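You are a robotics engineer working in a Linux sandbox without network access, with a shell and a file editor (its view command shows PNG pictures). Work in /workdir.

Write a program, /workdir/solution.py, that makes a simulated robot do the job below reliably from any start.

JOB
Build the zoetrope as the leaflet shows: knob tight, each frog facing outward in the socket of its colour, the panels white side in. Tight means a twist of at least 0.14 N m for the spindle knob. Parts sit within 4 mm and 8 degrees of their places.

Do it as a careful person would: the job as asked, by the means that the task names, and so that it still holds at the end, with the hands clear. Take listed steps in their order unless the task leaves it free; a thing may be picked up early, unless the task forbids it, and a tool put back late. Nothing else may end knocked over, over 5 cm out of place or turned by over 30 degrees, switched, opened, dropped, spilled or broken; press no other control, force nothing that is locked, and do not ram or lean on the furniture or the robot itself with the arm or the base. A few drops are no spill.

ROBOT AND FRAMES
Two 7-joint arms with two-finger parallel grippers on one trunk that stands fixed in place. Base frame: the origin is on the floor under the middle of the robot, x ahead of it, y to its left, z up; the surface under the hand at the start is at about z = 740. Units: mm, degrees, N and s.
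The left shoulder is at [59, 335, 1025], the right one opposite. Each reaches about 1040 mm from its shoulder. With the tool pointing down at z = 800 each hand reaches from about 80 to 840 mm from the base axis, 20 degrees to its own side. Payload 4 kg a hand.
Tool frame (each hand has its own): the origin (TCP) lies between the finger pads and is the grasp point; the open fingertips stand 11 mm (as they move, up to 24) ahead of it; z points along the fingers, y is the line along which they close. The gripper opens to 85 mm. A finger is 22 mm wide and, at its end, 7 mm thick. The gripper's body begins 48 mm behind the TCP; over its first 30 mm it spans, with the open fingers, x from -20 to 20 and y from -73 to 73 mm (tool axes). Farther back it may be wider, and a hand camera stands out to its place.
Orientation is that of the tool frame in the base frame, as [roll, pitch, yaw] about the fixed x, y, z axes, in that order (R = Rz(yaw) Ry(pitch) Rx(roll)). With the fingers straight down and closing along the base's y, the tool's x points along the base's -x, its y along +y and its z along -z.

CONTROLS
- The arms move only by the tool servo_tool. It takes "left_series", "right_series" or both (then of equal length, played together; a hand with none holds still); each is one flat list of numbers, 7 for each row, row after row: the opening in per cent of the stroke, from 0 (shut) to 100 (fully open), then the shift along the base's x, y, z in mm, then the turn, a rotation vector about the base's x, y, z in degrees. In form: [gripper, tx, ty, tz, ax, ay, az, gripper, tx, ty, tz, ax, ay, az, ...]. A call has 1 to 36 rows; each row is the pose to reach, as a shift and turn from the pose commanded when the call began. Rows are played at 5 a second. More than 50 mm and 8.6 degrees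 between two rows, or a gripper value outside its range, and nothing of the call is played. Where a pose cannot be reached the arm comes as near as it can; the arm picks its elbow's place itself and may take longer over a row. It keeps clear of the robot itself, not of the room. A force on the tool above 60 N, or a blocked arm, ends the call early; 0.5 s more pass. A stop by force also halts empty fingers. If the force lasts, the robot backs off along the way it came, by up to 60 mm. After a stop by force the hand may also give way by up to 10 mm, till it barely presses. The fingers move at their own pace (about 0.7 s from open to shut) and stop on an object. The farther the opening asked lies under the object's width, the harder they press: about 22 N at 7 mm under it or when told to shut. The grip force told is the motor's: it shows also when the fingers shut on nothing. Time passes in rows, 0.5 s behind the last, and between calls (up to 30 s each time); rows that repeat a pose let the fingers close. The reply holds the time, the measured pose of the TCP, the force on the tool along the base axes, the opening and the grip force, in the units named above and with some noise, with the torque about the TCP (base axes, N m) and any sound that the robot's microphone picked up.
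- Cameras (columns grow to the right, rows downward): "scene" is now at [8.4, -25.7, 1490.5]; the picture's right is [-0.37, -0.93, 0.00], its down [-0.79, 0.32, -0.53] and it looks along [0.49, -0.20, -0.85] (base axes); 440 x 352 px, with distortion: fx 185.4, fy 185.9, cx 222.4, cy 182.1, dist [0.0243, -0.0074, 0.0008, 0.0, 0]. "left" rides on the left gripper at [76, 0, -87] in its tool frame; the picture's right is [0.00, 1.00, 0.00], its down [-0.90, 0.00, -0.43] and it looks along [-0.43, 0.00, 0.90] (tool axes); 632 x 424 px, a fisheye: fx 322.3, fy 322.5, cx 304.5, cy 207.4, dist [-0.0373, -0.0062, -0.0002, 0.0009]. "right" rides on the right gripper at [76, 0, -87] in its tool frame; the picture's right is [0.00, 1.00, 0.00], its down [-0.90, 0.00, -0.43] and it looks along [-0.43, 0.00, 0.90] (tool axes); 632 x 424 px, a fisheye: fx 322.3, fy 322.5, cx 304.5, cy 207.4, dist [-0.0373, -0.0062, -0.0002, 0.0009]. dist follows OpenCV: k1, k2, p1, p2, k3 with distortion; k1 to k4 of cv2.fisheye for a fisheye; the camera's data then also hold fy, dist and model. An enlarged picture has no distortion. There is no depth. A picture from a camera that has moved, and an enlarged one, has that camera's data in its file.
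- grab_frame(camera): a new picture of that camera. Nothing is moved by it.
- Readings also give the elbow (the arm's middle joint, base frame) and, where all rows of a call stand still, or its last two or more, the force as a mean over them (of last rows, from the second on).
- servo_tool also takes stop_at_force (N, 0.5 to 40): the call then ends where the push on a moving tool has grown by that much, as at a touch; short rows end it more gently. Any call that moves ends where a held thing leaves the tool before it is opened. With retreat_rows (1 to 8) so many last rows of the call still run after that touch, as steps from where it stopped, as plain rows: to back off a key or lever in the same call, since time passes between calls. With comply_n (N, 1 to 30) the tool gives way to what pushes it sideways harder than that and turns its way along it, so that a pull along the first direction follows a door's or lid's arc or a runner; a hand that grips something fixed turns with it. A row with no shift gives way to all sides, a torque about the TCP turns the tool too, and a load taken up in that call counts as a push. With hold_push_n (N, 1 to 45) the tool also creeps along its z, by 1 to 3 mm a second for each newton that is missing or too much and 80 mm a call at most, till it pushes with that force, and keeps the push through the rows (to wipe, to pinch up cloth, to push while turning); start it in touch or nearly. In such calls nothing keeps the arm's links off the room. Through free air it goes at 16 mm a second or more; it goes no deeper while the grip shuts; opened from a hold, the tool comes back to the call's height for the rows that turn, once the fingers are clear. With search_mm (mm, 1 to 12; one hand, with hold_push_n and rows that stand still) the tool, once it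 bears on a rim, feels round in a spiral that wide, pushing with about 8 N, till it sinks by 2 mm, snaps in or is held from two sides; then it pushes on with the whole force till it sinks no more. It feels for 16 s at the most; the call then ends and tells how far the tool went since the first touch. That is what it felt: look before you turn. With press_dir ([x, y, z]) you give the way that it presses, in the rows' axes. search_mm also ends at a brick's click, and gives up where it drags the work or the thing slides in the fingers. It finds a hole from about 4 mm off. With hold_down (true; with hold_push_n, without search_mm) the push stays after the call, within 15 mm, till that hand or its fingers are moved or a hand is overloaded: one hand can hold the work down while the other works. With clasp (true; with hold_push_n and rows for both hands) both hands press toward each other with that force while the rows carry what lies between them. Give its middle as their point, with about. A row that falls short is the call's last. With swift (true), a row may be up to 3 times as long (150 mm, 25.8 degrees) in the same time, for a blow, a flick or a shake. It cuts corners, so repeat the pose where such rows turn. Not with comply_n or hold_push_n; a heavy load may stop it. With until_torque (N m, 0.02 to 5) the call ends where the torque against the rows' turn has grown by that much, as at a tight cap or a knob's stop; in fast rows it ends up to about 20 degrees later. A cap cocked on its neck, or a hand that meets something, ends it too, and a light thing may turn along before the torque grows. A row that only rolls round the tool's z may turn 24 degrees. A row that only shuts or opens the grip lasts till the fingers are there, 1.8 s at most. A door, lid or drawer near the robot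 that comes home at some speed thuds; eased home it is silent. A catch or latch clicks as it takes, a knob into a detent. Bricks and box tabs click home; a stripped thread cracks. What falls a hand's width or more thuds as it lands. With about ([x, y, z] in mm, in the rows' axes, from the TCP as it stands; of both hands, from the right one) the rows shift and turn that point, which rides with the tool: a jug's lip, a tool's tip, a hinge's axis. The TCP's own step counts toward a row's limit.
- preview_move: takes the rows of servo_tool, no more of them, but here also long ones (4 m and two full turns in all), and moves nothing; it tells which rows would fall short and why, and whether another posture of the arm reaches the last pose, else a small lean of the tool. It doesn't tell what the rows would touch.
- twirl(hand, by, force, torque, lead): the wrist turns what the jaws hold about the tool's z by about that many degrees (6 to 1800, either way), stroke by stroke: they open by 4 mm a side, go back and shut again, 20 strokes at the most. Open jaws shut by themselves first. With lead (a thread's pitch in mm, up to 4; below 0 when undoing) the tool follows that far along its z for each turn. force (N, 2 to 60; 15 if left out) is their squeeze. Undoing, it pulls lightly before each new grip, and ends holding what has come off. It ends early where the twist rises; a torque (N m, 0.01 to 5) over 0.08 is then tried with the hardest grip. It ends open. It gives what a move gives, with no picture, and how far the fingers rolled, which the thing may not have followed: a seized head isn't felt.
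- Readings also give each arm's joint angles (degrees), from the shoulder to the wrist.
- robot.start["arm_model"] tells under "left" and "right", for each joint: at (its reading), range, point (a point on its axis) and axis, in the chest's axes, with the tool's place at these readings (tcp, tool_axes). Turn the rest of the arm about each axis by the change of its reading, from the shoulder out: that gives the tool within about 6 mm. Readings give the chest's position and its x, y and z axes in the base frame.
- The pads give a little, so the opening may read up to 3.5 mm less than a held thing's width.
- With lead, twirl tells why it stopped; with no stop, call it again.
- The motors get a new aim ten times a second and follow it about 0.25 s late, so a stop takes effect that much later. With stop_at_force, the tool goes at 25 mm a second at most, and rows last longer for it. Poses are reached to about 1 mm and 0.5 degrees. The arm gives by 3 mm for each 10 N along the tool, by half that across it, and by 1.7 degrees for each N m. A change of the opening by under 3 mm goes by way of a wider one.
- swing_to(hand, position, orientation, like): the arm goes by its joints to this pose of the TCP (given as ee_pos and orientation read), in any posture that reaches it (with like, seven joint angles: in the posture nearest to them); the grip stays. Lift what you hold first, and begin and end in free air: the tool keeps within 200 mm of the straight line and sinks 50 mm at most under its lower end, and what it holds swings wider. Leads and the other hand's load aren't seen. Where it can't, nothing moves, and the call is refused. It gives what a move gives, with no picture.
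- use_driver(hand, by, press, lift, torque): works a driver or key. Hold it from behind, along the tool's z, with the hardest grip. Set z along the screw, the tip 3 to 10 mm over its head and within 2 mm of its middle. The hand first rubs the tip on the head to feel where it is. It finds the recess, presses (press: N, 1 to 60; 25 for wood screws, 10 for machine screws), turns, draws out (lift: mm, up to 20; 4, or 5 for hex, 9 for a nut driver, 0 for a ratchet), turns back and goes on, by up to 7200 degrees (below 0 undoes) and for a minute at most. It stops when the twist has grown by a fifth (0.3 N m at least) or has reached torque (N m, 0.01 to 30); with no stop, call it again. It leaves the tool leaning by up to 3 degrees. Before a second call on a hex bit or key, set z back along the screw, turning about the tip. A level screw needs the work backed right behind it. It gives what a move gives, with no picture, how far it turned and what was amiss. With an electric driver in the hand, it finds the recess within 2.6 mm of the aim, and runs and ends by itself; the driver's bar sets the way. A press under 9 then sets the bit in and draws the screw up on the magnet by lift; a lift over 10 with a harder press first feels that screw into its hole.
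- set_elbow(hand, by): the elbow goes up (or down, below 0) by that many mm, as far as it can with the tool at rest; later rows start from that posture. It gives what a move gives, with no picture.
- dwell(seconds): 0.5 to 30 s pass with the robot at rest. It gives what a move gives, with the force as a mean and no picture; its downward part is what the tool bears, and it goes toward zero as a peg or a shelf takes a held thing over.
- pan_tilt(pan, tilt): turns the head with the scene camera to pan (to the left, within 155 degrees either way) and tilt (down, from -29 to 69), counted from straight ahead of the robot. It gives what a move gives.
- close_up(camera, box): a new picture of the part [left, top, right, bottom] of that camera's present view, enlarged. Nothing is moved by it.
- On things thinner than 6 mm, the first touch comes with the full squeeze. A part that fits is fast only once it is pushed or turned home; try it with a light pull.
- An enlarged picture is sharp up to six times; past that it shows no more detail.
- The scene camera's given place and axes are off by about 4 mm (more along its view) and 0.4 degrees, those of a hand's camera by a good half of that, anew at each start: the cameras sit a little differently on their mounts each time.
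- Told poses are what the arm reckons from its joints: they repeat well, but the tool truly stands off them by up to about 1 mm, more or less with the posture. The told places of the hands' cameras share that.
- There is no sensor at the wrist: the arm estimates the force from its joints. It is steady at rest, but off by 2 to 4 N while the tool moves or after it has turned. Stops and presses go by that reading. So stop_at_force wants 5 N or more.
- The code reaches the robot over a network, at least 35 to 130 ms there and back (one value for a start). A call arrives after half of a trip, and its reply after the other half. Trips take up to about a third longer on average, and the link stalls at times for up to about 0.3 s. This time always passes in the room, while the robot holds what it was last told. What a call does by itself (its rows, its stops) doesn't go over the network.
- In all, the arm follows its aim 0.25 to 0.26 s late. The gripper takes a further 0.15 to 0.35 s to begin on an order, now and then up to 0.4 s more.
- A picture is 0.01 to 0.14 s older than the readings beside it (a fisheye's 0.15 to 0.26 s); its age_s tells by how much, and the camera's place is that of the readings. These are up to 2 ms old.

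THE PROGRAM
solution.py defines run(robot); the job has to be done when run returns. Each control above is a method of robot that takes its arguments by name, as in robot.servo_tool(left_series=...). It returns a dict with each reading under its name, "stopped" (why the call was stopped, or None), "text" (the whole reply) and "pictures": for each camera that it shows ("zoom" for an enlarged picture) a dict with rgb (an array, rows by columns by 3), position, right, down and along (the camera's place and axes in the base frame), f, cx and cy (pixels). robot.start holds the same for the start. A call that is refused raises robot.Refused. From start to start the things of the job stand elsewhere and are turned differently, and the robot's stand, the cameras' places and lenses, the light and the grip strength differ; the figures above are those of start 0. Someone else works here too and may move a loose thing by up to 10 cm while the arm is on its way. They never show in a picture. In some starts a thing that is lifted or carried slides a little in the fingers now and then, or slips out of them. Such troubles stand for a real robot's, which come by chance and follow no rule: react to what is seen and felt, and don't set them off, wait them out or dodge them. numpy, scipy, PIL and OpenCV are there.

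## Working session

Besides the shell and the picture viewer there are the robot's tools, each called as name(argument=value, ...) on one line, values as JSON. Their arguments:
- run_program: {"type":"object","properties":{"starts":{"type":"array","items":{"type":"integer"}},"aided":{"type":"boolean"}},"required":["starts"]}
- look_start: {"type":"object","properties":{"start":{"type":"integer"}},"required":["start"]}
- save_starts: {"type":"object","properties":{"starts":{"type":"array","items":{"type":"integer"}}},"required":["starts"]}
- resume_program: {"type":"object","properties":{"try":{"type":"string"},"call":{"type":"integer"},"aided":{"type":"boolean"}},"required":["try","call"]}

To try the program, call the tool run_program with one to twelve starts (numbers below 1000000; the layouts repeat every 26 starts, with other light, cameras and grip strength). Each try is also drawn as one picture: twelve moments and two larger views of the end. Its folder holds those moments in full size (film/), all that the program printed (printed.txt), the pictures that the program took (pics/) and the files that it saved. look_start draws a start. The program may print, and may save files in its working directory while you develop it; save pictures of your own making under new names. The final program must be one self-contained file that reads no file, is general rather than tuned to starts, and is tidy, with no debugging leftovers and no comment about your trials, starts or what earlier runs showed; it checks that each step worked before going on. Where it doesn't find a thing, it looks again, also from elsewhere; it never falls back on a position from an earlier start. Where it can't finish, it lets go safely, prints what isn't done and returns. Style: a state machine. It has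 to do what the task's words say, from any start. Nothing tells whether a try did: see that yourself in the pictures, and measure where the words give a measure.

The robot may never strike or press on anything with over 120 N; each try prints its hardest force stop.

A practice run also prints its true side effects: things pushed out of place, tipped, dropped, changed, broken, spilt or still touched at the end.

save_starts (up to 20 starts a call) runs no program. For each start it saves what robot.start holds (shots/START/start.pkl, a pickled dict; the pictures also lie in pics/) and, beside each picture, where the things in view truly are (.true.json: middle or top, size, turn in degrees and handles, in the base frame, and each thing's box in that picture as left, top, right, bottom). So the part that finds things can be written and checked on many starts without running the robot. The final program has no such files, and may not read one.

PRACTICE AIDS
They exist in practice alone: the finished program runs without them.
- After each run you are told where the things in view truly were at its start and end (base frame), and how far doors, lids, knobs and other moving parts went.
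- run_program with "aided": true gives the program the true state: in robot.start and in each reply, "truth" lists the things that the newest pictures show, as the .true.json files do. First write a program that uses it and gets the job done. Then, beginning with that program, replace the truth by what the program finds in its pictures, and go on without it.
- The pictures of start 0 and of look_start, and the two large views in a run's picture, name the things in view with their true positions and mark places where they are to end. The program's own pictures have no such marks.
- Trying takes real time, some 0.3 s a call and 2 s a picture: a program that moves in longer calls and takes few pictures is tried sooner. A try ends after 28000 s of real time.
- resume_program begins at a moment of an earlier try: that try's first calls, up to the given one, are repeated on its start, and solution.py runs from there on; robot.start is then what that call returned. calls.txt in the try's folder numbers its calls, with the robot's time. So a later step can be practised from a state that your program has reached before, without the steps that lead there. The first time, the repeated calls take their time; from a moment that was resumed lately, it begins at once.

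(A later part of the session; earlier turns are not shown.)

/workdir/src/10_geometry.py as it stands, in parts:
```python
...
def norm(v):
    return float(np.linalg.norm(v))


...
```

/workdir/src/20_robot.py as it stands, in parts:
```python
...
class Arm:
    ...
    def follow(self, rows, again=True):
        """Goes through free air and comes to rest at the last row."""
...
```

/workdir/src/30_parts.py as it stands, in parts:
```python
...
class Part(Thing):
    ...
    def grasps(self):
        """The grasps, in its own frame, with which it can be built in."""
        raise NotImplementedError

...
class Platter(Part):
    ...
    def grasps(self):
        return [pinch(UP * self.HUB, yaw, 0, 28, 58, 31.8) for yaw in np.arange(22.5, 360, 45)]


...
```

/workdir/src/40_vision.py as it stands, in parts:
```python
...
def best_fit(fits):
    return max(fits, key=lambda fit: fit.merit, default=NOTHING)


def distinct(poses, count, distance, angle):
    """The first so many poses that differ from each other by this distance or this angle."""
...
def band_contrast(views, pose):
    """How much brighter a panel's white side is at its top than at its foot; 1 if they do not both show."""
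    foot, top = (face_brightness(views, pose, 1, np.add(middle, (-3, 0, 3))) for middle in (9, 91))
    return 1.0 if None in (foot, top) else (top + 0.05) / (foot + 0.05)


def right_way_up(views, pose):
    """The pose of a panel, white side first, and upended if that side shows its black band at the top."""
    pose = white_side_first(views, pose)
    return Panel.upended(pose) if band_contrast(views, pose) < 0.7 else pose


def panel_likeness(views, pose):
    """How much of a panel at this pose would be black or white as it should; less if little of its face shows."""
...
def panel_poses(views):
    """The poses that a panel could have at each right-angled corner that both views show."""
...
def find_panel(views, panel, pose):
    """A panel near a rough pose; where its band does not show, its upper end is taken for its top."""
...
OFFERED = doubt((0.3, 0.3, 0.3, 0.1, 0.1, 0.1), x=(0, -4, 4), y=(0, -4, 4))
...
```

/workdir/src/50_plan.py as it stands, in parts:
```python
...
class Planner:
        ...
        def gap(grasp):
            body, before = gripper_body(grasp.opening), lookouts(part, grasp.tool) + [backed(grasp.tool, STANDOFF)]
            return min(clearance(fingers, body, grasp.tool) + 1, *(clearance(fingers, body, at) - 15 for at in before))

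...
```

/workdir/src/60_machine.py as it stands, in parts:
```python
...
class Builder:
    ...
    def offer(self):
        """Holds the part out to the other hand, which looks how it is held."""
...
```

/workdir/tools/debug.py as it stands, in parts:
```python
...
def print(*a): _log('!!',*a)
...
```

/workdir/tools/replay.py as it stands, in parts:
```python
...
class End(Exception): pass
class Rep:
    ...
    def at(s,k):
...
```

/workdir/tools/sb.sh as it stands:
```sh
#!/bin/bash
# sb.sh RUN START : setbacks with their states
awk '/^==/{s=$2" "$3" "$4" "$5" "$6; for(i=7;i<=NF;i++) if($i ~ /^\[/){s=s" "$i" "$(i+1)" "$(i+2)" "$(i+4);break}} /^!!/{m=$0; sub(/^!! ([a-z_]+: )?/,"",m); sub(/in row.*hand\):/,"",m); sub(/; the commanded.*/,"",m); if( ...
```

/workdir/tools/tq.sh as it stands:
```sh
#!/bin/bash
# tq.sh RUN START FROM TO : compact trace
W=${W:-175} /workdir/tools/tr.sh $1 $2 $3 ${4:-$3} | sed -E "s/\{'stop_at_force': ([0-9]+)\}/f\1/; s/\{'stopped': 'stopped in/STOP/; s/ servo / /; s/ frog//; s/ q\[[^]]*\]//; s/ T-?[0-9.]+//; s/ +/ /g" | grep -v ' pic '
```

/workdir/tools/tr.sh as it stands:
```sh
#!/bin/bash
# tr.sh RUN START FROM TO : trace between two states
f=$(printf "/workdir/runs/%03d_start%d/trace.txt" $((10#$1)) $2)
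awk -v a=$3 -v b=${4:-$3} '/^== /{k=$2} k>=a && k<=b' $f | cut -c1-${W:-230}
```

View /workdir/pics/a.png

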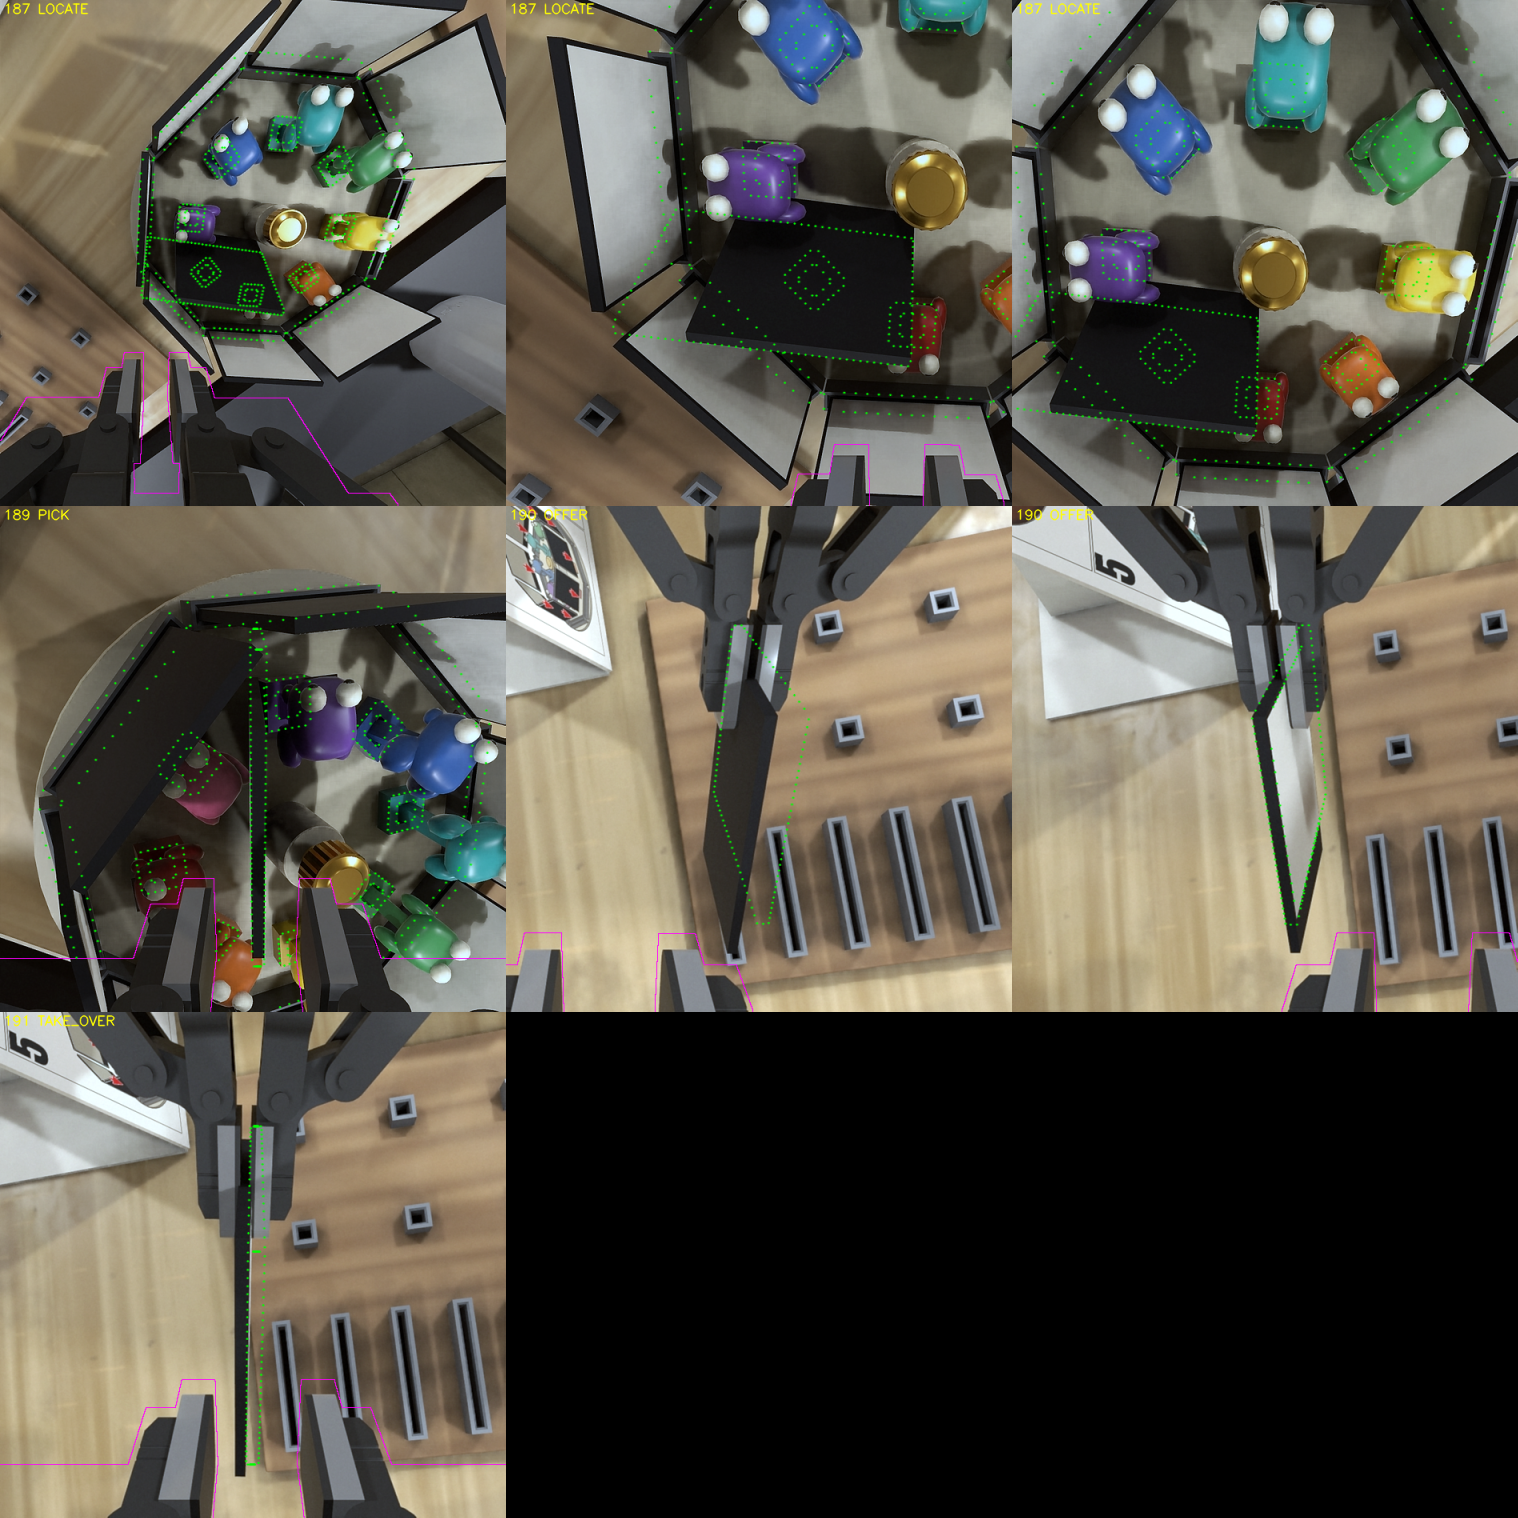

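```bash
cd /workdir/tools; cat > /tmp/e.py <<'E'
from replay import *; import lib; from lib import _pp; lib._log=lambda *a:None
import time
out=[]
for d in sorted(glob.glob('/workdir/runs/02[2345]_start*')):
    run,st=int(d.split('/')[-1][:3]),int(d.split('start')[-1])
    try: R=Rep(run,st)
    except Exception as e: continue
    for k,(name,n,sn) in enumerate(R.snaps):
        if name=='OFFER' and sn['part'].startswith('panel'):
            b,s=R.at(k);got={}
            o=b.scene.remeasure
            def rm(views,part,pose,axes,how): got.update(views=views,pose=pose,axes=axes);raise End('x')
            b.scene.remeasure=rm
            b.planner.meetings=lambda g,p,h:[(g.pose@h,p.grasps()[0])]
            def go(arm,courses,again=True): arm.follow([]);return 0
            b.go=go;b.use=lambda a:None
            try: b.offer()
            except (End,Setback) as e: pass
            if not got: continue
            views,pose,part=got['views'],got['pose'],b.part
            t=time.time();f=o(views,part,pose,got['axes'],OFFERED);t1=time.time()
            rough=[right_way_up(views,p) for p in panel_poses(views) if norm(p(part.middle)-pose(part.middle))<60]
            rough=sorted(rough,key=lambda p:-panel_likeness(views,p))
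            g=best_fit(find_panel(views,part,p) for p in distinct(rough,8,4,6));t2=time.time()
            print(run,st,k,'old %.2f bc %.1f lk %.2f'%(f.merit,band_contrast(views,right_way_up(views,f.pose)),panel_likeness(views,right_way_up(views,f.pose))),'d%.0f/%.0f'%f.pose.gap(pose),
              '| n%d'%len(rough), '' if not g.pose else 'new %.2f bc %.1f lk %.2f'%(g.merit,band_contrast(views,g.pose),panel_likeness(views,g.pose))+' d%.0f/%.0f'%g.pose.gap(right_way_up(views,f.pose)),'%.1fs %.1fs'%(t1-t,t2-t1),'->',R.snaps[k+1][0],R.snaps[k+2][0],flush=True)
            out.append((run,st,k,[(v.rgb,) for v in views][:0]))
E
PYTHONPATH=$PYTHONPATH:. timeout 570 python3 /tmp/e.py
```

```text
25 100 112 old 0.76 bc 4.5 lk 0.96 d2/0 | n37 new 0.40 bc 0.9 lk 0.59 d139/122 0.2s 4.2s -> TAKE_OVER CARRY
25 100 198 old 0.57 bc 2.0 lk 0.90 d2/1 | n11 new 0.81 bc 4.7 lk 1.00 d113/179 1.4s 5.1s -> TAKE_OVER CARRY
25 101 142 old 0.58 bc 1.5 lk 0.81 d2/1 | n66 new 0.51 bc 1.2 lk 0.62 d104/89 1.4s 6.5s -> TAKE_OVER RECOVER
25 101 145 old 0.62 bc 4.6 lk 0.88 d6/2 | n61 new 0.77 bc 3.0 lk 0.94 d2/3 0.3s 7.8s -> TAKE_OVER RECOVER
25 101 153 old 0.76 bc 6.2 lk 0.98 d4/1 | n160 new 0.30 bc 1.0 lk 0.56 d79/129 0.4s 4.1s -> TAKE_OVER RECOVER
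25 101 156 old 0.75 bc 6.6 lk 0.97 d2/0 | n87 new 0.52 bc 1.0 lk 0.55 d123/179 0.3s 3.9s -> TAKE_OVER CARRY
25 90 130 old 0.80 bc 2.9 lk 0.83 d1/0 | n90 new 0.22 bc 1.0 lk 0.52 d61/108 0.2s 4.7s -> TAKE_OVER RECOVER
25 90 133 old 0.76 bc 3.1 lk 0.82 d1/0 | n72 new 0.02 bc 4.8 lk 0.67 d94/168 0.2s 4.4s -> TAKE_OVER RECOVER
25 90 141 old 0.80 bc 3.3 lk 0.97 d2/0 | n92 new 0.86 bc 3.3 lk 0.97 d0/0 0.2s 3.8s -> TAKE_OVER RECOVER
25 90 144 old 0.80 bc 4.2 lk 0.90 d3/0 | n70 new 0.51 bc 3.3 lk 0.99 d117/180 0.2s 3.7s -> TAKE_OVER CARRY
25 90 203 old 0.29 bc 0.7 lk 0.70 d5/3 | n28 new 0.36 bc 2.2 lk 0.81 d67/175 0.9s 3.5s -> RECOVER OFFER
25 90 205 old 0.32 bc 1.1 lk 0.72 d4/3 | n41 new 0.34 bc 1.0 lk 0.58 d92/97 0.8s 3.6s -> RECOVER SET_ASIDE
25 90 209 old 0.35 bc 1.1 lk 0.72 d4/2 | n21 new 0.39 bc 2.2 lk 0.81 d67/173 0.9s 4.1s -> RECOVER OFFER
25 90 211 old 0.37 bc 0.8 lk 0.69 d4/3 | n17 new 0.32 bc 1.0 lk 0.59 d55/92 1.1s 4.0s -> RECOVER OFFER
25 90 213 old 0.35 bc 0.9 lk 0.70 d6/3 | n18 new 0.29 bc 0.8 lk 0.45 d37/129 1.0s 4.5s -> RECOVER SET_ASIDE
25 90 217 old 0.37 bc 0.7 lk 0.70 d5/4 | n19 new 0.31 bc 1.9 lk 0.74 d42/124 1.5s 3.5s -> RECOVER OFFER
25 90 219 old 0.38 bc 0.7 lk 0.69 d5/4 | n31 new 0.30 bc 1.1 lk 0.71 d85/175 0.8s 3.8s -> RECOVER OFFER
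25 90 221 old 0.37 bc 0.7 lk 0.71 d6/3 | n27 new 0.43 bc 4.0 lk 0.78 d57/90 1.0s 4.8s -> RECOVER SET_ASIDE
25 91 148 old 0.80 bc 3.2 lk 0.99 d2/1 | n17 new 0.41 bc 2.0 lk 0.34 d52/180 0.3s 5.6s -> TAKE_OVER OFFER
25 91 199 old 0.79 bc 2.2 lk 1.00 d2/1 | n102 new 0.47 bc 0.7 lk 0.69 d88/93 0.3s 6.5s -> TAKE_OVER RECOVER
25 91 202 old 0.78 bc 3.4 lk 0.94 d3/1 | n195 new 0.25 bc 1.2 lk 0.69 d150/149 0.3s 6.7s -> TAKE_OVER RECOVER
25 91 210 old 0.78 bc 2.4 lk 0.97 d1/1 | n79 new 0.28 bc 2.1 lk 0.74 d150/170 0.3s 4.7s -> TAKE_OVER CARRY
25 92 137 old 0.16 bc 1.6 lk 0.48 d5/3 | n47 new 0.85 bc 1.0 lk 0.99 d90/179 0.9s 3.4s -> RECOVER OFFER
25 92 139 old 0.14 bc 2.0 lk 0.55 d2/1 | n48 new 0.83 bc 1.0 lk 0.99 d94/180 1.2s 4.8s -> RECOVER SET_ASIDE
25 92 149 old 0.80 bc 3.1 lk 0.49 d1/0 | n17 new 0.48 bc 1.0 lk 0.53 d104/177 0.3s 3.8s -> TAKE_OVER CARRY
25 92 270 old 0.75 bc 3.7 lk 0.96 d1/1 | n71 new 0.73 bc 3.7 lk 0.95 d0/0 0.3s 4.2s -> TAKE_OVER RECOVER
25 92 273 old 0.79 bc 4.5 lk 0.99 d0/0 | n91 new 0.78 bc 4.5 lk 0.99 d0/0 0.3s 3.9s -> TAKE_OVER CARRY
25 93 118 old 0.72 bc 2.6 lk 0.98 d4/1 | n77 new 0.69 bc 2.7 lk 0.96 d0/0 0.3s 5.5s -> TAKE_OVER OFFER
25 93 122 old 0.70 bc 1.1 lk 0.77 d5/2 | n24 new 0.54 bc 3.4 lk 0.75 d90/91 0.2s 4.0s -> RECOVER SET_ASIDE
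25 93 146 old 0.70 bc 3.3 lk 0.82 d2/1 | n54 new 0.55 bc 0.9 lk 0.73 d82/90 0.3s 4.5s -> TAKE_OVER CARRY
25 93 162 old 0.34 bc 0.9 lk 0.36 d7/3 | n79 new 0.69 bc 3.4 lk 1.00 d42/31 0.9s 3.7s -> RECOVER OFFER
25 93 164 old 0.31 bc 0.9 lk 0.39 d6/2 | n85 new 0.83 bc 3.5 lk 1.00 d42/30 0.9s 4.1s -> RECOVER OFFER
25 93 166 old 0.25 bc 1.4 lk 0.40 d1/1 | n71 new 0.61 bc 3.5 lk 1.00 d36/177 1.0s 4.5s -> RECOVER SET_ASIDE
25 93 170 old 0.28 bc 0.8 lk 0.40 d6/2 | n79 new 0.73 bc 3.6 lk 1.00 d42/30 1.0s 3.8s -> RECOVER OFFER
25 93 172 old 0.25 bc 1.4 lk 0.40 d1/1 | n73 new 0.77 bc 3.4 lk 1.00 d36/176 0.9s 3.6s -> RECOVER OFFER
25 93 174 old 0.26 bc 0.7 lk 0.43 d5/1 | n74 new 0.70 bc 3.3 lk 1.00 d40/29 0.9s 5.6s -> RECOVER SET_ASIDE
25 94 165 old 0.76 bc 2.7 lk 0.72 d2/1 | n107 new 0.54 bc 2.0 lk 0.68 d76/90 0.2s 6.1s -> TAKE_OVER OFFER
25 94 190 old 0.44 bc 1.7 lk 0.75 d7/1 | n0  1.3s 0.3s -> TAKE_OVER CARRY
25 95 131 old 0.76 bc 3.1 lk 0.66 d2/1 | n151 new 0.73 bc 3.1 lk 0.67 d0/0 0.2s 5.5s -> TAKE_OVER RECOVER
25 95 134 old 0.72 bc 3.3 lk 0.95 d2/1 | n47 new 0.61 bc 1.9 lk 0.95 d109/179 0.4s 5.9s -> TAKE_OVER CARRY
25 95 185 old 0.74 bc 3.6 lk 0.59 d5/2 | n44 new 0.52 bc 1.0 lk 0.55 d108/176 0.3s 5.7s -> TAKE_OVER RECOVER
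25 95 214 old 0.75 bc 2.9 lk 0.85 d1/1 | n198 new 0.62 bc 1.0 lk 0.85 d109/179 0.3s 7.3s -> TAKE_OVER RECOVER
25 95 222 old 0.73 bc 2.9 lk 0.76 d1/1 | n144 new 0.55 bc 2.0 lk 0.82 d114/180 0.5s 6.2s -> TAKE_OVER RECOVER
25 95 225 old 0.72 bc 3.0 lk 0.78 d0/0 | n274 new 0.62 bc 0.9 lk 0.83 d108/179 0.3s 6.1s -> TAKE_OVER CARRY
25 97 153 old 0.76 bc 3.4 lk 0.96 d2/1 | n53 new 0.73 bc 3.4 lk 0.96 d0/0 0.2s 4.4s -> TAKE_OVER OFFER
25 97 192 old 0.82 bc 4.3 lk 0.99 d3/0 | n0  0.8s 1.3s -> TAKE_OVER CARRY
25 98 144 old 0.74 bc 2.6 lk 0.87 d2/2 | n131 new 0.58 bc 7.6 lk 0.84 d89/91 0.3s 6.2s -> TAKE_OVER RECOVER
25 98 147 old 0.75 bc 2.7 lk 0.88 d1/0 | n105 new 0.30 bc 0.8 lk 0.61 d32/168 0.3s 6.3s -> TAKE_OVER RECOVER
25 98 155 old 0.74 bc 3.1 lk 0.84 d4/1 | n131 new 0.32 bc 1.0 lk 0.72 d134/127 0.3s 6.7s -> TAKE_OVER CARRY
25 99 152 old 0.75 bc 3.2 lk 0.49 d2/0 | n37 new 0.54 bc 1.0 lk 0.75 d10/50 0.3s 5.6s -> TAKE_OVER OFFER
25 99 184 old 0.79 bc 4.0 lk 0.98 d2/0 | n102 new 0.84 bc 4.0 lk 0.98 d0/0 0.3s 5.1s -> TAKE_OVER RECOVER
25 99 187 old 0.86 bc 3.1 lk 0.99 d2/1 | n74 new 0.59 bc 1.0 lk 0.87 d101/178 0.3s 4.3s -> TAKE_OVER CARRY
```

```bash
cd /workdir; sed -n 1,460p src/10_geometry.py
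```

```text
# --------------------------------------------------------------------------
# Frames, cameras and edge fitting
# --------------------------------------------------------------------------

EX, EY, UP = np.eye(3)


def unit(v):
    v = np.asarray(v, float)
    return v / (np.linalg.norm(v, axis=-1, keepdims=True) + 1e-12)


def norm(v):
    return float(np.linalg.norm(v))


def wrap(angle, period=360.0):
    return (angle + period / 2) % period - period / 2


def heading(v):
    return float(np.degrees(np.arctan2(v[1], v[0])))


def level(angle):
    """The level unit vector with this heading."""
    return np.array([np.cos(np.radians(angle)), np.sin(np.radians(angle)), 0.0])


def angle_between(a, b):
    return float(np.degrees(np.arccos(np.clip(unit(a) @ unit(b), -1, 1))))


def turn(vector):
    """The rotation matrix of a rotation vector in degrees."""
    return cv2.Rodrigues(np.radians(np.asarray(vector, float)))[0]


def turn_vector(matrix):
    return Rotation.from_matrix(matrix).as_rotvec(degrees=True)


class Pose:
    """A rigid transform: axes R (as columns) and origin p."""

    def __init__(self, R=None, p=(0, 0, 0)):
        self.R = np.eye(3) if R is None else np.asarray(R, float)
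        self.p = np.array(p, float)

    @staticmethod
    def upright(p, yaw=0.0):
        return Pose(turn(UP * yaw), p)

    def __matmul__(self, other):
        return Pose(self.R @ other.R, self.R @ other.p + self.p)

    def __call__(self, points):
        return np.asarray(points, float) @ self.R.T + self.p

    def inv(self):
        return Pose(self.R.T, -self.R.T @ self.p)

    def shifted(self, by):
        """Shifted in the parent's axes."""
        return Pose(self.R, self.p + by)

    def nudged(self, step):
        """Shifted by step[:3] and turned by step[3:] in its own axes."""
        return self @ Pose(turn(step[3:6]), step[:3])

    def swung(self, vector, pivot):
        """Turned about a point, both given in its own frame."""
        return self @ Pose(turn(vector), pivot) @ Pose(p=-pivot)

    def gap(self, other):
        """Distance and angle to another pose."""
        return norm(self.p - other.p), norm(turn_vector(self.R.T @ other.R))

    @property
    def yaw(self):
        return heading(self.R[:, 0])

    @property
    def tilt(self):
        return angle_between(self.R[:, 2], UP)


def told_camera(picture):
    axes = np.stack([picture["right"], picture["down"], picture["along"]], 1)
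    return Pose(Rotation.from_matrix(axes).as_matrix(), picture["position"])


class View:
    """A picture together with the camera that took it."""

    def __init__(self, picture, mount_error=Pose(), cast=(1.0, 1.0, 1.0)):
        self.rgb = np.minimum(picture["rgb"][..., :3] * np.divide(max(cast), cast) + 0.5, 255).astype(np.uint8)
        self.told = told_camera(picture)
        self.pose = self.told @ mount_error
        self.focal = np.array([picture["f"], picture.get("fy", picture["f"])], float)
        self.centre = np.array([picture["cx"], picture["cy"]], float)
        self.model = picture.get("model")
        self.dist = np.asarray(picture.get("dist", np.zeros(5)), float)
        self.size = np.array(self.rgb.shape[1::-1])
        self.smooth = cv2.GaussianBlur(self.rgb.astype(np.float32), (0, 0), 0.8)
        self.blind = None

    @property
    def grid(self):
        return np.stack(np.meshgrid(*map(np.arange, self.size)), -1)

    def pale(self):
        """How bright the paler things in the picture are."""
        return np.percentile(self.smooth.min(2), 80)

    def tints(self):
        """For each pixel, the logarithms of red over green and of blue over green."""
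        logs = np.log(self.smooth + 8)
        return logs[..., ::2] - logs[..., 1:2]

    def _spread(self, angle):
        """Distance from the picture's centre, over f, of a ray at this angle."""
        k = self.dist
        if self.model == "fisheye":
            a2 = angle * angle
            return angle * (1 + a2 * (k[0] + a2 * (k[1] + a2 * (k[2] + a2 * k[3]))))
        r = np.tan(np.minimum(angle, 1.1 if self.model else 1.55))
        return r * (1 + r * r * (k[0] + r * r * k[1]))

    def project(self, points):
        q = (np.asarray(points, float) - self.pose.p) @ self.pose.R
        side = np.hypot(q[..., 0], q[..., 1]) + 1e-9
        scale = self._spread(np.arctan2(side, q[..., 2])) / side
        return q[..., :2] * scale[..., None] * self.focal + self.centre

    def rays(self, pixels):
        q = (np.asarray(pixels, float) - self.centre) / self.focal
        r = np.hypot(q[..., 0], q[..., 1]) + 1e-9
        if self.model:
            table = np.linspace(0, 1.4 if self.model == "fisheye" else 1.1, 600)
            angle = np.interp(r, self._spread(table), table)
        else:
            angle = np.arctan(r)
        local = np.concatenate([q * (np.sin(angle) / r)[..., None], np.cos(angle)[..., None]], -1)
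        return local @ self.pose.R.T

    def on_level(self, pixels, z):
        """Where the rays of these pixels meet the level plane at height z."""
        rays = self.rays(pixels)
        return self.pose.p + rays * ((z - self.pose.p[2]) / rays[..., 2])[..., None]

    def scale(self, point):
        """Pixels per mm near a point."""
        side = unit(np.cross(np.asarray(point) - self.pose.p, self.pose.R[:, 1]))
        return norm(self.project(point + side) - self.project(point))

    def shows(self, pixels, margin=3):
        inside = np.all((pixels >= margin) & (pixels <= self.size - 1 - margin), -1)
        return inside if self.blind is None else inside & (self.sample(pixels, self.blind) == 0)

    def sample(self, pixels, image=None):
        image = self.smooth if image is None else image
        pixels = np.asarray(pixels, np.float32)
        count = pixels[..., 0].size
        padded = np.zeros((count // 1000 + 1, 1000, 2), np.float32)
        padded.reshape(-1, 2)[:count] = pixels.reshape(-1, 2)
        values = cv2.remap(image, padded, None, cv2.INTER_LINEAR, borderMode=cv2.BORDER_REPLICATE)
        return values.reshape((-1,) + image.shape[2:])[:count].reshape(pixels.shape[:-1] + image.shape[2:])

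    def showing(self, mask):
        """The same camera with a mask for its picture."""
        twin = copy.copy(self)
        twin.smooth = cv2.GaussianBlur(np.dstack([mask, mask]).astype(np.float32) * 100, (0, 0), 1.0)
        return twin

    def without(self, clouds):
        """The same view, blind where these convex bodies, given in the base frame, cover it."""
        twin = copy.copy(self)
        twin.blind = np.zeros(self.rgb.shape[:2], np.uint8) if self.blind is None else self.blind.copy()
        for cloud in clouds:
            ahead = cloud[(cloud - self.pose.p) @ self.pose.R[:, 2] > 10]
            if len(ahead) > 2:
                Outline(ahead, Pose(), self).fill(twin.blind)
        twin.blind = cv2.dilate(twin.blind, np.ones((5, 5), np.uint8))
        return twin

    def around(self, point, radius, scale):
        """The part of the picture around a point, with so many pixels per mm there."""
        along = unit(point - self.pose.p)
        right = unit(np.cross(self.pose.R[:, 1], along))
        size = int(2 * radius * scale)
        part = redrawn([self], right, along, scale * norm(point - self.pose.p), [size / 2] * 2, [size] * 2)
        part.blind = 1 - self.shows(self.project(self.pose.p + part.rays(part.grid)), 0).astype(np.uint8)
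        part.pale = self.pale
        return part


def redrawn(views, right, along, focal, centre, size):
    """Views taken from one place, joined into the picture of another camera there."""
    picture = dict(rgb=np.zeros((size[1], size[0], 3), np.uint8), position=views[0].pose.p, right=right,
                   down=np.cross(along, right), along=along, f=focal, cx=centre[0], cy=centre[1])
    blank = View(picture)
    rays, inmost = blank.rays(blank.grid), np.zeros(size[::-1])
    for view in views:
        corners = view.rays(view.size * np.array([(0, 0), (0, 1), (1, 0), (1, 1)]))
        near = np.nonzero(rays @ view.pose.R[:, 2] > (corners @ view.pose.R[:, 2]).min())
        pixels = view.project(view.pose.p + rays[near])
        depth = np.minimum(pixels, view.size - 1 - pixels).min(-1)
        better = depth > inmost[near]
        where = near[0][better], near[1][better]
        picture["rgb"][where], inmost[where] = view.sample(pixels[better], view.rgb), depth[better]
    return View(picture)


def meeting_point(views, pixels):
    """The point nearest to one ray from each view."""
    across = [np.eye(3) - np.outer(ray, ray) for ray in (view.rays(at) for view, at in zip(views, pixels))]
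    return np.linalg.solve(sum(across) + 1e-9 * np.eye(3), sum(a @ view.pose.p for a, view in zip(across, views)))


def segment(a, b, count, trim=0.12):
    """Points along a line and their tangents, as an array of n by 2 by 3."""
    a, b = np.asarray(a, float), np.asarray(b, float)
    points = a + np.linspace(trim, 1 - trim, count)[:, None] * (b - a)
    return np.stack([points, np.broadcast_to(unit(b - a), points.shape)], 1)


def rectangle(half_x, half_y, z, count_x, count_y):
    corners = [(half_x, -half_y, z), (half_x, half_y, z), (-half_x, half_y, z), (-half_x, -half_y, z)]
    return np.concatenate([segment(corners[i], corners[(i + 1) % 4], count_x if i % 2 else count_y)
                           for i in range(4)])


def arc(radius, z, count, middle=0.0, span=360.0):
    a = np.radians(middle + span * ((np.arange(count) + 0.5) / count - 0.5))
    points = np.stack([radius * np.cos(a), radius * np.sin(a), np.full(count, float(z))], 1)
    return np.stack([points, np.stack([-np.sin(a), np.cos(a), 0 * a], 1)], 1)


def placed(pose, edges):
    return np.stack([pose(edges[:, 0]), edges[:, 1] @ pose.R.T], 1)


def globe(count):
    """So many directions, evenly spread."""
    k = np.arange(count) + 0.5
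    z, a = 1 - 2 * k / count, k * np.pi * (3 - np.sqrt(5))
    return np.stack([np.sqrt(1 - z * z) * np.cos(a), np.sqrt(1 - z * z) * np.sin(a), z], 1)


def ball(centre, radius):
    return np.add(centre, radius * globe(80))


def lump(centre, radii, count, power=2.0):
    """Points on an ellipsoid; a higher power makes it more like a box."""
    directions = globe(count)
    return np.add(centre, np.multiply(radii, directions / np.linalg.norm(directions, power, 1, keepdims=True)))


def block(xs, ys, zs):
    return np.array(list(itertools.product(xs, ys, zs)), float)


class Outline:
    """The outline in a view of a convex body, given as points in its own frame."""

    def __init__(self, cloud, pose, view):
        pixels = view.project(pose(cloud))
        corners = cv2.convexHull(pixels.astype(np.float32), returnPoints=False)[:, 0]
        self.pixels, self.points = pixels[corners], cloud[corners]

    def covers(self, pixels, margin=0.0):
        along = unit(np.roll(self.pixels, -1, 0) - self.pixels)
        offset = pixels[:, None] - self.pixels
        return (along[:, 0] * offset[..., 1] - along[:, 1] * offset[..., 0]).min(1) > -margin

    def edges(self, spacing):
        """Edges along the outline, so many pixels apart."""
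        lengths = np.linalg.norm(np.roll(self.pixels, -1, 0) - self.pixels, axis=1)
        marks = np.r_[0, np.cumsum(lengths)]
        part, side = np.modf(np.interp(np.arange(spacing / 2, marks[-1], spacing), marks, np.arange(len(marks))))
        side = side.astype(int)
        steps = (np.roll(self.points, -1, 0) - self.points)[side]
        return np.stack([self.points[side] + part[:, None] * steps, unit(steps)], 1)

    def fill(self, image, value=1):
        return cv2.fillConvexPoly(image, np.round(self.pixels * 16).astype(np.int32), value, shift=4)


def silhouette(clouds, pose, view, spacing, screens=()):
    """Edges, so many mm apart, around the joint outline of convex pieces, but not across the screens."""
    outlines = [Outline(cloud, pose, view) for cloud in [*clouds, *screens]]
    scale = view.scale(pose(clouds[0][0]))
    found = []
    for outline in outlines[:len(clouds)]:
        edges = outline.edges(spacing * scale)
        pixels = view.project(pose(edges[:, 0]))
        hidden = np.zeros(len(edges), bool)
        for other in outlines:
            if other is not outline:
                hidden |= other.covers(pixels, 0.4 * scale)
        found.append(edges[~hidden])
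    return np.concatenate(found)


def find_edges(view, edges, reach, floor=2.5):
    """Looks across each model edge, up to reach pixels, for a step in colour.

    Returns the pixels found, the edges' normals and which edges were found.
    """
    at = view.project(edges[:, 0])
    along = unit(view.project(edges[:, 0] + 0.2 * edges[:, 1]) - at)
    normal = along[:, ::-1] * [1, -1]
    steps = np.arange(-np.ceil(reach) - 1.5, np.ceil(reach) + 1.75, 0.5)
    lanes = np.array([-2.0, -1.0, 0.0, 1.0, 2.0])
    grid = (at[:, None, None] + steps[None, :, None, None] * normal[:, None, None]
            + lanes[None, None, :, None] * along[:, None, None])
    profile = view.sample(grid).mean(2)
    slope = np.linalg.norm(profile[:, 2:] - profile[:, :-2], axis=2)
    inner, offsets = slope[:, 1:-1], steps[2:-2]
    peaks = (inner >= slope[:, :-2]) & (inner >= slope[:, 2:]) & (inner > floor)
    merit = peaks * np.sqrt(inner) * np.exp(-0.7 * (offsets / reach) ** 2)
    rows, best = np.arange(len(at)), merit.argmax(1)
    before, peak, after = (slope[rows, best + i] for i in range(3))
    shift = offsets[best] + np.clip(0.25 * (after - before) / (2 * peak - before - after + 1e-6), -0.5, 0.5)
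    found = (merit[rows, best] > 0) & view.shows(at, 3 + reach)
    return at + shift[:, None] * normal, normal, found


def solve(residuals, start, rounds=4, soft=None, prior=None):
    """Gauss-Newton fit. Residuals past soft count less; prior holds values near zero."""
    x = np.array(start, float)
    stiffness = np.zeros(len(x)) if prior is None else np.asarray(prior, float) ** 2
    for _ in range(rounds):
        r = residuals(x)
        J = np.stack([(residuals(x + 0.02 * e) - r) / 0.02 for e in np.eye(len(x))], 1)
        weight = np.ones(len(r)) if soft is None else 1 / (1 + (r / soft) ** 2) ** 1.5
        normal = J.T @ (J * weight[:, None]) + np.diag(stiffness + 1e-6)
        step = np.linalg.solve(normal, -J.T @ (r * weight) - stiffness * x)
        x += step
        if np.abs(step).max() < 0.003:
            break
    return x


def fit_edges(views, model, start, reach, prior, tolerance):
    """Fits the values x of model(x, view), a set of edges, to the edges within reach (mm) in the views.

    Returns the values and the share of the model's edges that then lie within the tolerance.
    """
    matches, shown = [], 0
    for view in views:
        edges = model(start, view)
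        scale = view.scale(edges[:, 0].mean(0))
        matches.append((view, scale) + find_edges(view, edges, max(2.0, reach * scale)))
        shown += view.shows(view.project(edges[:, 0]), 3 + reach * scale).sum()

    def residuals(values):
        return np.concatenate([((view.project(model(values, view)[ok, 0]) - pixels[ok]) * normal[ok]).sum(1) / scale
                               for view, scale, pixels, normal, ok in matches])

    if sum(match[4].sum() for match in matches) < 2 * len(start) + 2:
        return start, 0.0
    grain = 0.7 / min(match[1] for match in matches)
    x = solve(residuals, start, 4, max(grain, reach * 0.4), prior)
    return x, float((np.abs(residuals(x)) < max(tolerance, grain)).sum() / max(shown, 1))


Fit = namedtuple("Fit", "pose merit")

ROUND = (0, 0, 30, 30, 30, 30)
LEVEL = (0, 0, 30, 30, 30, 0)
STANDING = (0, 0, 0.1, 30, 30, 0)
STIFF = (0.3, 0.3, 0.3, 0.1, 0.1, 0.1)
FREE = (0.02,) * 6


def fit_pose(views, edges, pose, reaches, prior=FREE, frame=None, tolerance=0.3):
    """Refines the pose of a rigid thing. edges(pose, view) gives its edges in its own frame.

    prior tells how firmly it is held along and about the axes of frame, else of its own.
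    """
    frame = frame or pose
    inside = frame.inv() @ pose
    step, share = np.zeros(6), 0.0
    for reach in reaches:
        own = {view: placed(inside, edges(frame.nudged(step) @ inside, view)) for view in views}
        seen = [view for view in views if len(own[view])]
        if not seen:
            return Fit(pose, 0.0)
        step, share = fit_edges(seen, lambda x, view: placed(frame.nudged(x), own[view]), step, reach, prior, tolerance)
    return Fit(frame.nudged(step) @ inside, share)


def hunt(view, lines, xs, ys, yaws, z):
    """The upright pose, of those on a grid, at which these edges run best along edges in the view."""
    logs = cv2.GaussianBlur(np.log(view.smooth + 30), (0, 0), 1.0)
    slopes = cv2.Sobel(logs, -1, 1, 0) + 1j * cv2.Sobel(logs, -1, 0, 1)
    field = -(slopes ** 2).sum(2) / ((abs(slopes) ** 2).sum(2) + 0.08)
    field = cv2.GaussianBlur(np.dstack([field.real, field.imag]).astype(np.float32), (0, 0), 2.0)
    places = block(xs, ys, [z])
    best = []
    for yaw in yaws:
        edges = placed(Pose.upright((0, 0, 0), yaw), lines)
        at = view.project(places[:, None] + edges[:, 0])
        along = unit(view.project(places[:, None] + edges.sum(1)) - at) @ [1, 1j]
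        merit = (view.sample(at, field) @ [1, -1j] * along ** 2 * view.shows(at)).real.mean(1)
        best.append((merit.max(), yaw, places[merit.argmax()]))
    _, yaw, place = max(best)
    return Pose.upright(place, yaw)


def solid(xs, ys, zs, rounding=0.0, frame=Pose()):
    """A box with rounded upright edges, as one row: axes, middle, half sizes, rounding."""
    spans = np.array([xs, ys, zs], float)
    return np.r_[frame.R.ravel(), frame(spans.mean(1)), np.ptp(spans, axis=1) / 2, rounding][None]


def post(radius, low, high):
    return solid((-radius, radius), (-radius, radius), (low, high), radius)


def moved(pose, solids):
    axes = pose.R @ solids[:, :9].reshape(-1, 3, 3)
    return np.c_[axes.reshape(-1, 9), pose(solids[:, 9:12]), solids[:, 12:]]


def distances(solids, points):
    """How far each point is from each solid; below 0 it is inside."""
    local = (points[None] - solids[:, None, 9:12]) @ solids[:, :9].reshape(-1, 3, 3)
    rounding = solids[:, None, 15]
    x, y, z = np.moveaxis(np.abs(local) - solids[:, None, 12:15], -1, 0)

    def corner(a, b):
        return np.hypot(np.maximum(a, 0), np.maximum(b, 0)) + np.minimum(np.maximum(a, b), 0)

    return corner(corner(x + rounding, y + rounding) - rounding, z)


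def balls(xs, ys, zs, radius):
    """Balls that fill a box, as rows of centre and radius."""
    def spread(low, high):
        slack = max(0.0, (high - low) / 2 - radius)
        return (low + high) / 2 + np.linspace(-slack, slack, 1 + int(np.ceil(slack / (0.85 * radius) - 0.05)))

    centres = block(spread(*xs), spread(*ys), spread(*zs))
    return np.c_[centres, np.full(len(centres), radius)]


def clearance(solids, body, pose, enough=40.0):
    """The narrowest gap between solids and a body of balls at this pose, up to enough."""
    centres = pose(body[:, :3])
    middle = (centres.min(0) + centres.max(0)) / 2
    span = (np.linalg.norm(centres - middle, axis=1) + body[:, 3]).max()
    near = solids[distances(solids, middle[None])[:, 0] < span + enough]
    return float((distances(near, centres) - body[:, 3]).min(initial=enough))
```

```bash
cd /workdir/tools; for s in 90 91 92 93 95 97 98 99 100 101; do echo "--- $s"; ./sb.sh 25 $s | grep 'TAKE_OVER\|PICK' | cut -c1-130; done
```

```text
--- 90
131 TAKE_OVER panel 5 left [539 99 899] t70 | panel 5 is not where it was
134 TAKE_OVER panel 5 left [539 99 900] t70 | panel 5 is not where it was
142 TAKE_OVER panel 5 right [538 171 970] t135 | left arm finds no way
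--- 91
179 PICK panel 2 left [421 363 752] t22 | fingers shut to 10 mm, which is not panel 2
200 TAKE_OVER panel 1 left [540 5 934] t108 | right arm finds no way
203 TAKE_OVER panel 1 left [541 98 901] t70 | panel 1 is not where it was
--- 92
271 TAKE_OVER panel 6 left [539 28 970] t134 | right arm finds no way
--- 93
--- 95
132 TAKE_OVER panel 7 left [469 6 934] t109 | right arm finds no way
186 TAKE_OVER panel 3 right [539 89 931] t109 | left arm finds no way
192 PICK panel 3 right [558 -18 743] t90 | fingers shut to 71 mm, which is not panel 3
215 TAKE_OVER panel 3 left [538 -0 900] t69 | panel 3 is not where it was
223 TAKE_OVER panel 3 left [538 -0 900] t70 | panel 3 is not where it was
--- 97
94 PICK pink left [444 -52 807] t116 | fingers shut to 0 mm, which is not pink
--- 98
145 TAKE_OVER panel 4 right [468 98 897] t69 | panel 4 is not where it was
148 TAKE_OVER panel 4 right [469 99 900] t69 | panel 4 is not where it was
--- 99
53 PICK pink left [603 216 740] t0 | pink is not where it was
185 TAKE_OVER panel 8 left [470 30 970] t134 | right arm finds no way
--- 100
--- 101
40 PICK red right [528 13 740] t0 | red is not where it was
143 TAKE_OVER panel 1 right [539 -0 900] t69 | panel 1 is not where it was
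146 TAKE_OVER panel 1 right [541 93 929] t110 | panel 1 is not where it was
154 TAKE_OVER panel 1 right [467 98 897] t24 | panel 1 is not where it was
```

```bash
cd /workdir/tools; ./tq.sh 25 101 142 147 | cut -c1-200; ./tq.sh 25 99 184 186| cut -c1-260;  python3 replay.py 25 101 142 143 145 146 153 154 2>&1 | grep -v 'platter \['
```

```text
== 142 OFFER panel 1 right t1468.5 w2201 [372.6 -153.0 817.8] y-49.7 t80.2 m0.80 
 #716 t1477.1 r [578.2,-16.1,897.4] [-159.7,17.0,-38.5] F[-2.1,1.2,0.4] w75.9 
 #717 t1480.0 r [540.6,0.7,908.7] [-180.0,35.7,-90.1] F[-0.1,1.3,1.4] w75.9 
 #719 t1483.7 l [541.0,206.8,924.9] [110.6,0.0,-0.1] F[-0.8,1.7,1.6] w19.6 
 #722 t1485.4 l [540.4,171.4,1019.9] [110.8,-0.1,0.0] F[-0.1,0.7,0.4] w19.6 
 refit m0.55 d[-1.6 -0.5 -1.3] r[-0.3 2.3 0.3] tip [-5.2 -1. -1.2]
 refit m0.60 d[-2.1 -0.1 -0.7] r[ 3.1 0.6 -0.2] tip [-3.1 4.9 -0.5]
== 143 TAKE_OVER panel 1 right t1485.4 w2236 [539.3 -0.1 900.4] y-90.9 t69.7 m0.80 
 #725 t1493.1 l [534.3,146.9,959.6] [-111.5,16.2,175.8] F[0.6,4.2,-0.3] w19.6 
 #726 t1494.7 l [533.8,144.6,953.0] [-110.4,1.1,-178.0] F[0.7,3.8,0.6] w19.6 
 #727 t1496.1 l [533.8,144.6,952.9] [-110.4,1.1,-178.1] F[0.7,3.9,0.6] w19.6 
 refit m0.11 d[-0.4 0.1 -0.1] r[ 0.1 0.1 -0.6] tip [-0.2 -0.1 -0.1]
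 refit m0.54 d[-0.2 -1.4 14.1] r[ 9.7 -22.7 1.2] tip [-35.3 -16.9 5.7]
!! take_over: the panel 1 is not where it was
== 144 RECOVER panel 1 right t1496.1 w2250 [574.7 -10.1 915.0] y-108.6 t81.4 m0.80 
 #729 t1498.9 l [531.7,190.8,970.8] [-110.4,1.2,-178.1] F[-0.3,3.6,0.1] w19.6 
 #730 t1499.9 r [540.5,0.9,908.4] [-180.0,35.7,-90.1] F[-1.3,0.3,0.5] w75.9 
== 145 OFFER panel 1 right t1499.9 w2253 [574.7 -10.1 915.0] y-108.6 t81.4 m0.80 
 #731 t1505.7 l [270.1,550.0,1110.2] [179.9,0.2,45.2] F[0.9,0.4,-0.3] w19.6 
 #733 t1509.2 r [541.8,1.8,908.0] [178.7,35.4,-92.9] F[-1.2,0.4,1.3] w75.9 
 #735 t1513.0 l [540.1,209.6,922.8] [109.9,-0.2,-0.2] F[0.0,1.8,1.1] w19.6 
 #738 t1514.7 l [541.5,174.4,1017.5] [110.2,0.4,-0.1] F[0.0,1.8,-0.1] w19.6 
 refit m0.62 d[ 0.3 -4.1 2.8] r[ 0.3 -1.8 -0.5] tip [-2.6 -4.7 2.7]
== 146 TAKE_OVER panel 1 right t1514.7 w2280 [541.2 93.7 929.6] y-88.6 t110.4 m0.80 
 #741 t1516.6 l [542.5,144.9,947.8] [110.1,0.8,-1.7] F[0.1,2.0,1.7] w19.6 
 #742 t1518.0 l [542.5,145.0,948.1] [110.1,0.8,-1.6] F[-0.3,2.1,1.9] w19.6 
 refit m0.30 d[ 0.7 -0. 0.3] r[ 0. -0.7 0.4] tip [1.8 0. 0.3]
 refit m0.64 d[-1. -0.7 -7.3] r[ 5.9 -1.8 0.4] tip [ 1.9 8.8 -6.7]
!! take_over: the panel 1 is not where it was
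== 147 RECOVER panel 1 right t1518.0 w2286 [543.3 96.9 940.2] y-90.4 t116.2 m0.80 
 #744 t1520.6 l [544.4,191.7,964.9] [110.2,0.8,-1.6] F[0.7,1.5,0.9] w19.6 
 #745 t1521.6 r [541.8,1.8,908.1] [178.7,35.4,-92.9] F[-1.2,-0.5,2.7] w75.9 
== 184 OFFER panel 8 left t1739.4 w2718 [253.5 -29.5 742.1] y109.9 t90.1 m0.99 
 #931 t1748.7 l [516.6,11.7,909.2] [165.3,-18.7,-50.9] F[-3.5,0.3,5.5] w76.0 
 #932 t1754.3 l [470.3,73.1,944.4] [-180.0,45.1,89.9] F[-0.8,0.3,3.5] w76.0 
 #934 t1758.5 r [469.9,-7.9,1079.6] [-135.3,0.1,-0.1] F[0.5,1.0,1.5] w20.0 
 #937 t1760.0 r [469.9,-80.5,1008.5] [-134.7,-0.1,-0.2] F[1.4,0.8,1.1] w20.0 
 refit m0.78 d[-0. -0.6 1.6] r[ 0.1 -0.1 0.1] tip [-0.1 -0.8 1.6]
== 185 TAKE_OVER panel 8 left t1760.0 w2743 [470.2 30.7 970.0] y-90.3 t134.9 m0.99 
!! take_over: the right arm finds no way
== 186 RECOVER panel 8 left t1760.0 w2743 [470.2 30.7 970.0] y-90.3 t134.9 m0.99 
 #939 t1762.4 r [469.9,-115.8,1043.8] [-134.7,-0.1,-0.2] F[1.5,0.2,0.8] w20.0 
 #940 t1763.4 l [470.3,73.0,944.4] [-180.0,45.1,89.8] F[-0.8,0.9,1.6] w76.0 
    refit m0.58 d[-1.1 -0.3 -1.1] r[-0.4  0.5  0.1] tip [-1.9 -0.9 -1.1]
    refit m0.60 d[-2.   0.1 -0.7] r[ 3.1  0.7 -0.2] tip [-3.1  5.1 -0.6]
142 OFFER -> State.TAKE_OVER [539.5 -0.3 900.4] y-90.4 t69.7
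    refit m0.11 d[-0.4  0.1 -0.1] r[ 0.1  0.1 -0.6] tip [-0.2 -0.1 -0.1]
    refit m0.54 d[-0.2 -1.4 14.1] r[  9.7 -22.7   1.2] tip [-35.3 -16.9   5.7]
!! take_over: the panel 1 is not where it was
143 TAKE_OVER -> State.RECOVER [574.7 -10.1 915.0] y-108.6 t81.4
    refit m0.62 d[ 0.3 -4.3  2.7] r[ 0.3 -1.8 -0.5] tip [-2.6 -4.8  2.7]
145 OFFER -> State.TAKE_OVER [541.1 93.7 929.6] y-88.6 t110.4
    refit m0.30 d[ 0.7 -0.   0.3] r[ 0.  -0.7  0.4] tip [1.8 0.  0.3]
    refit m0.64 d[-1.  -0.7 -7.3] r[ 5.9 -1.8  0.4] tip [ 1.9  8.8 -6.7]
!! take_over: the panel 1 is not where it was
146 TAKE_OVER -> State.RECOVER [543.3 96.9 940.2] y-90.4 t116.2
    refit m0.76 d[-2.1  0.9  3.2] r[ 0.9 -0.4 -0. ] tip [-2.7 -0.5  3.2]
153 OFFER -> State.TAKE_OVER [467.4 98.0 897.1] y-68.5 t24.3
    refit m0.50 d[-2.1  0.9 -0.2] r[-0.2 -0.3 -0.1] tip [-2.6  1.1 -0.1]
    refit m0.79 d[ 0.1 -0.1  2. ] r[  0.3 -14.5  -6. ] tip [-25.   -0.6   1.9]
!! take_over: the panel 1 is not where it was
154 TAKE_OVER -> State.RECOVER [491.3 105.2 895.2] y-68.7 t24.4
```

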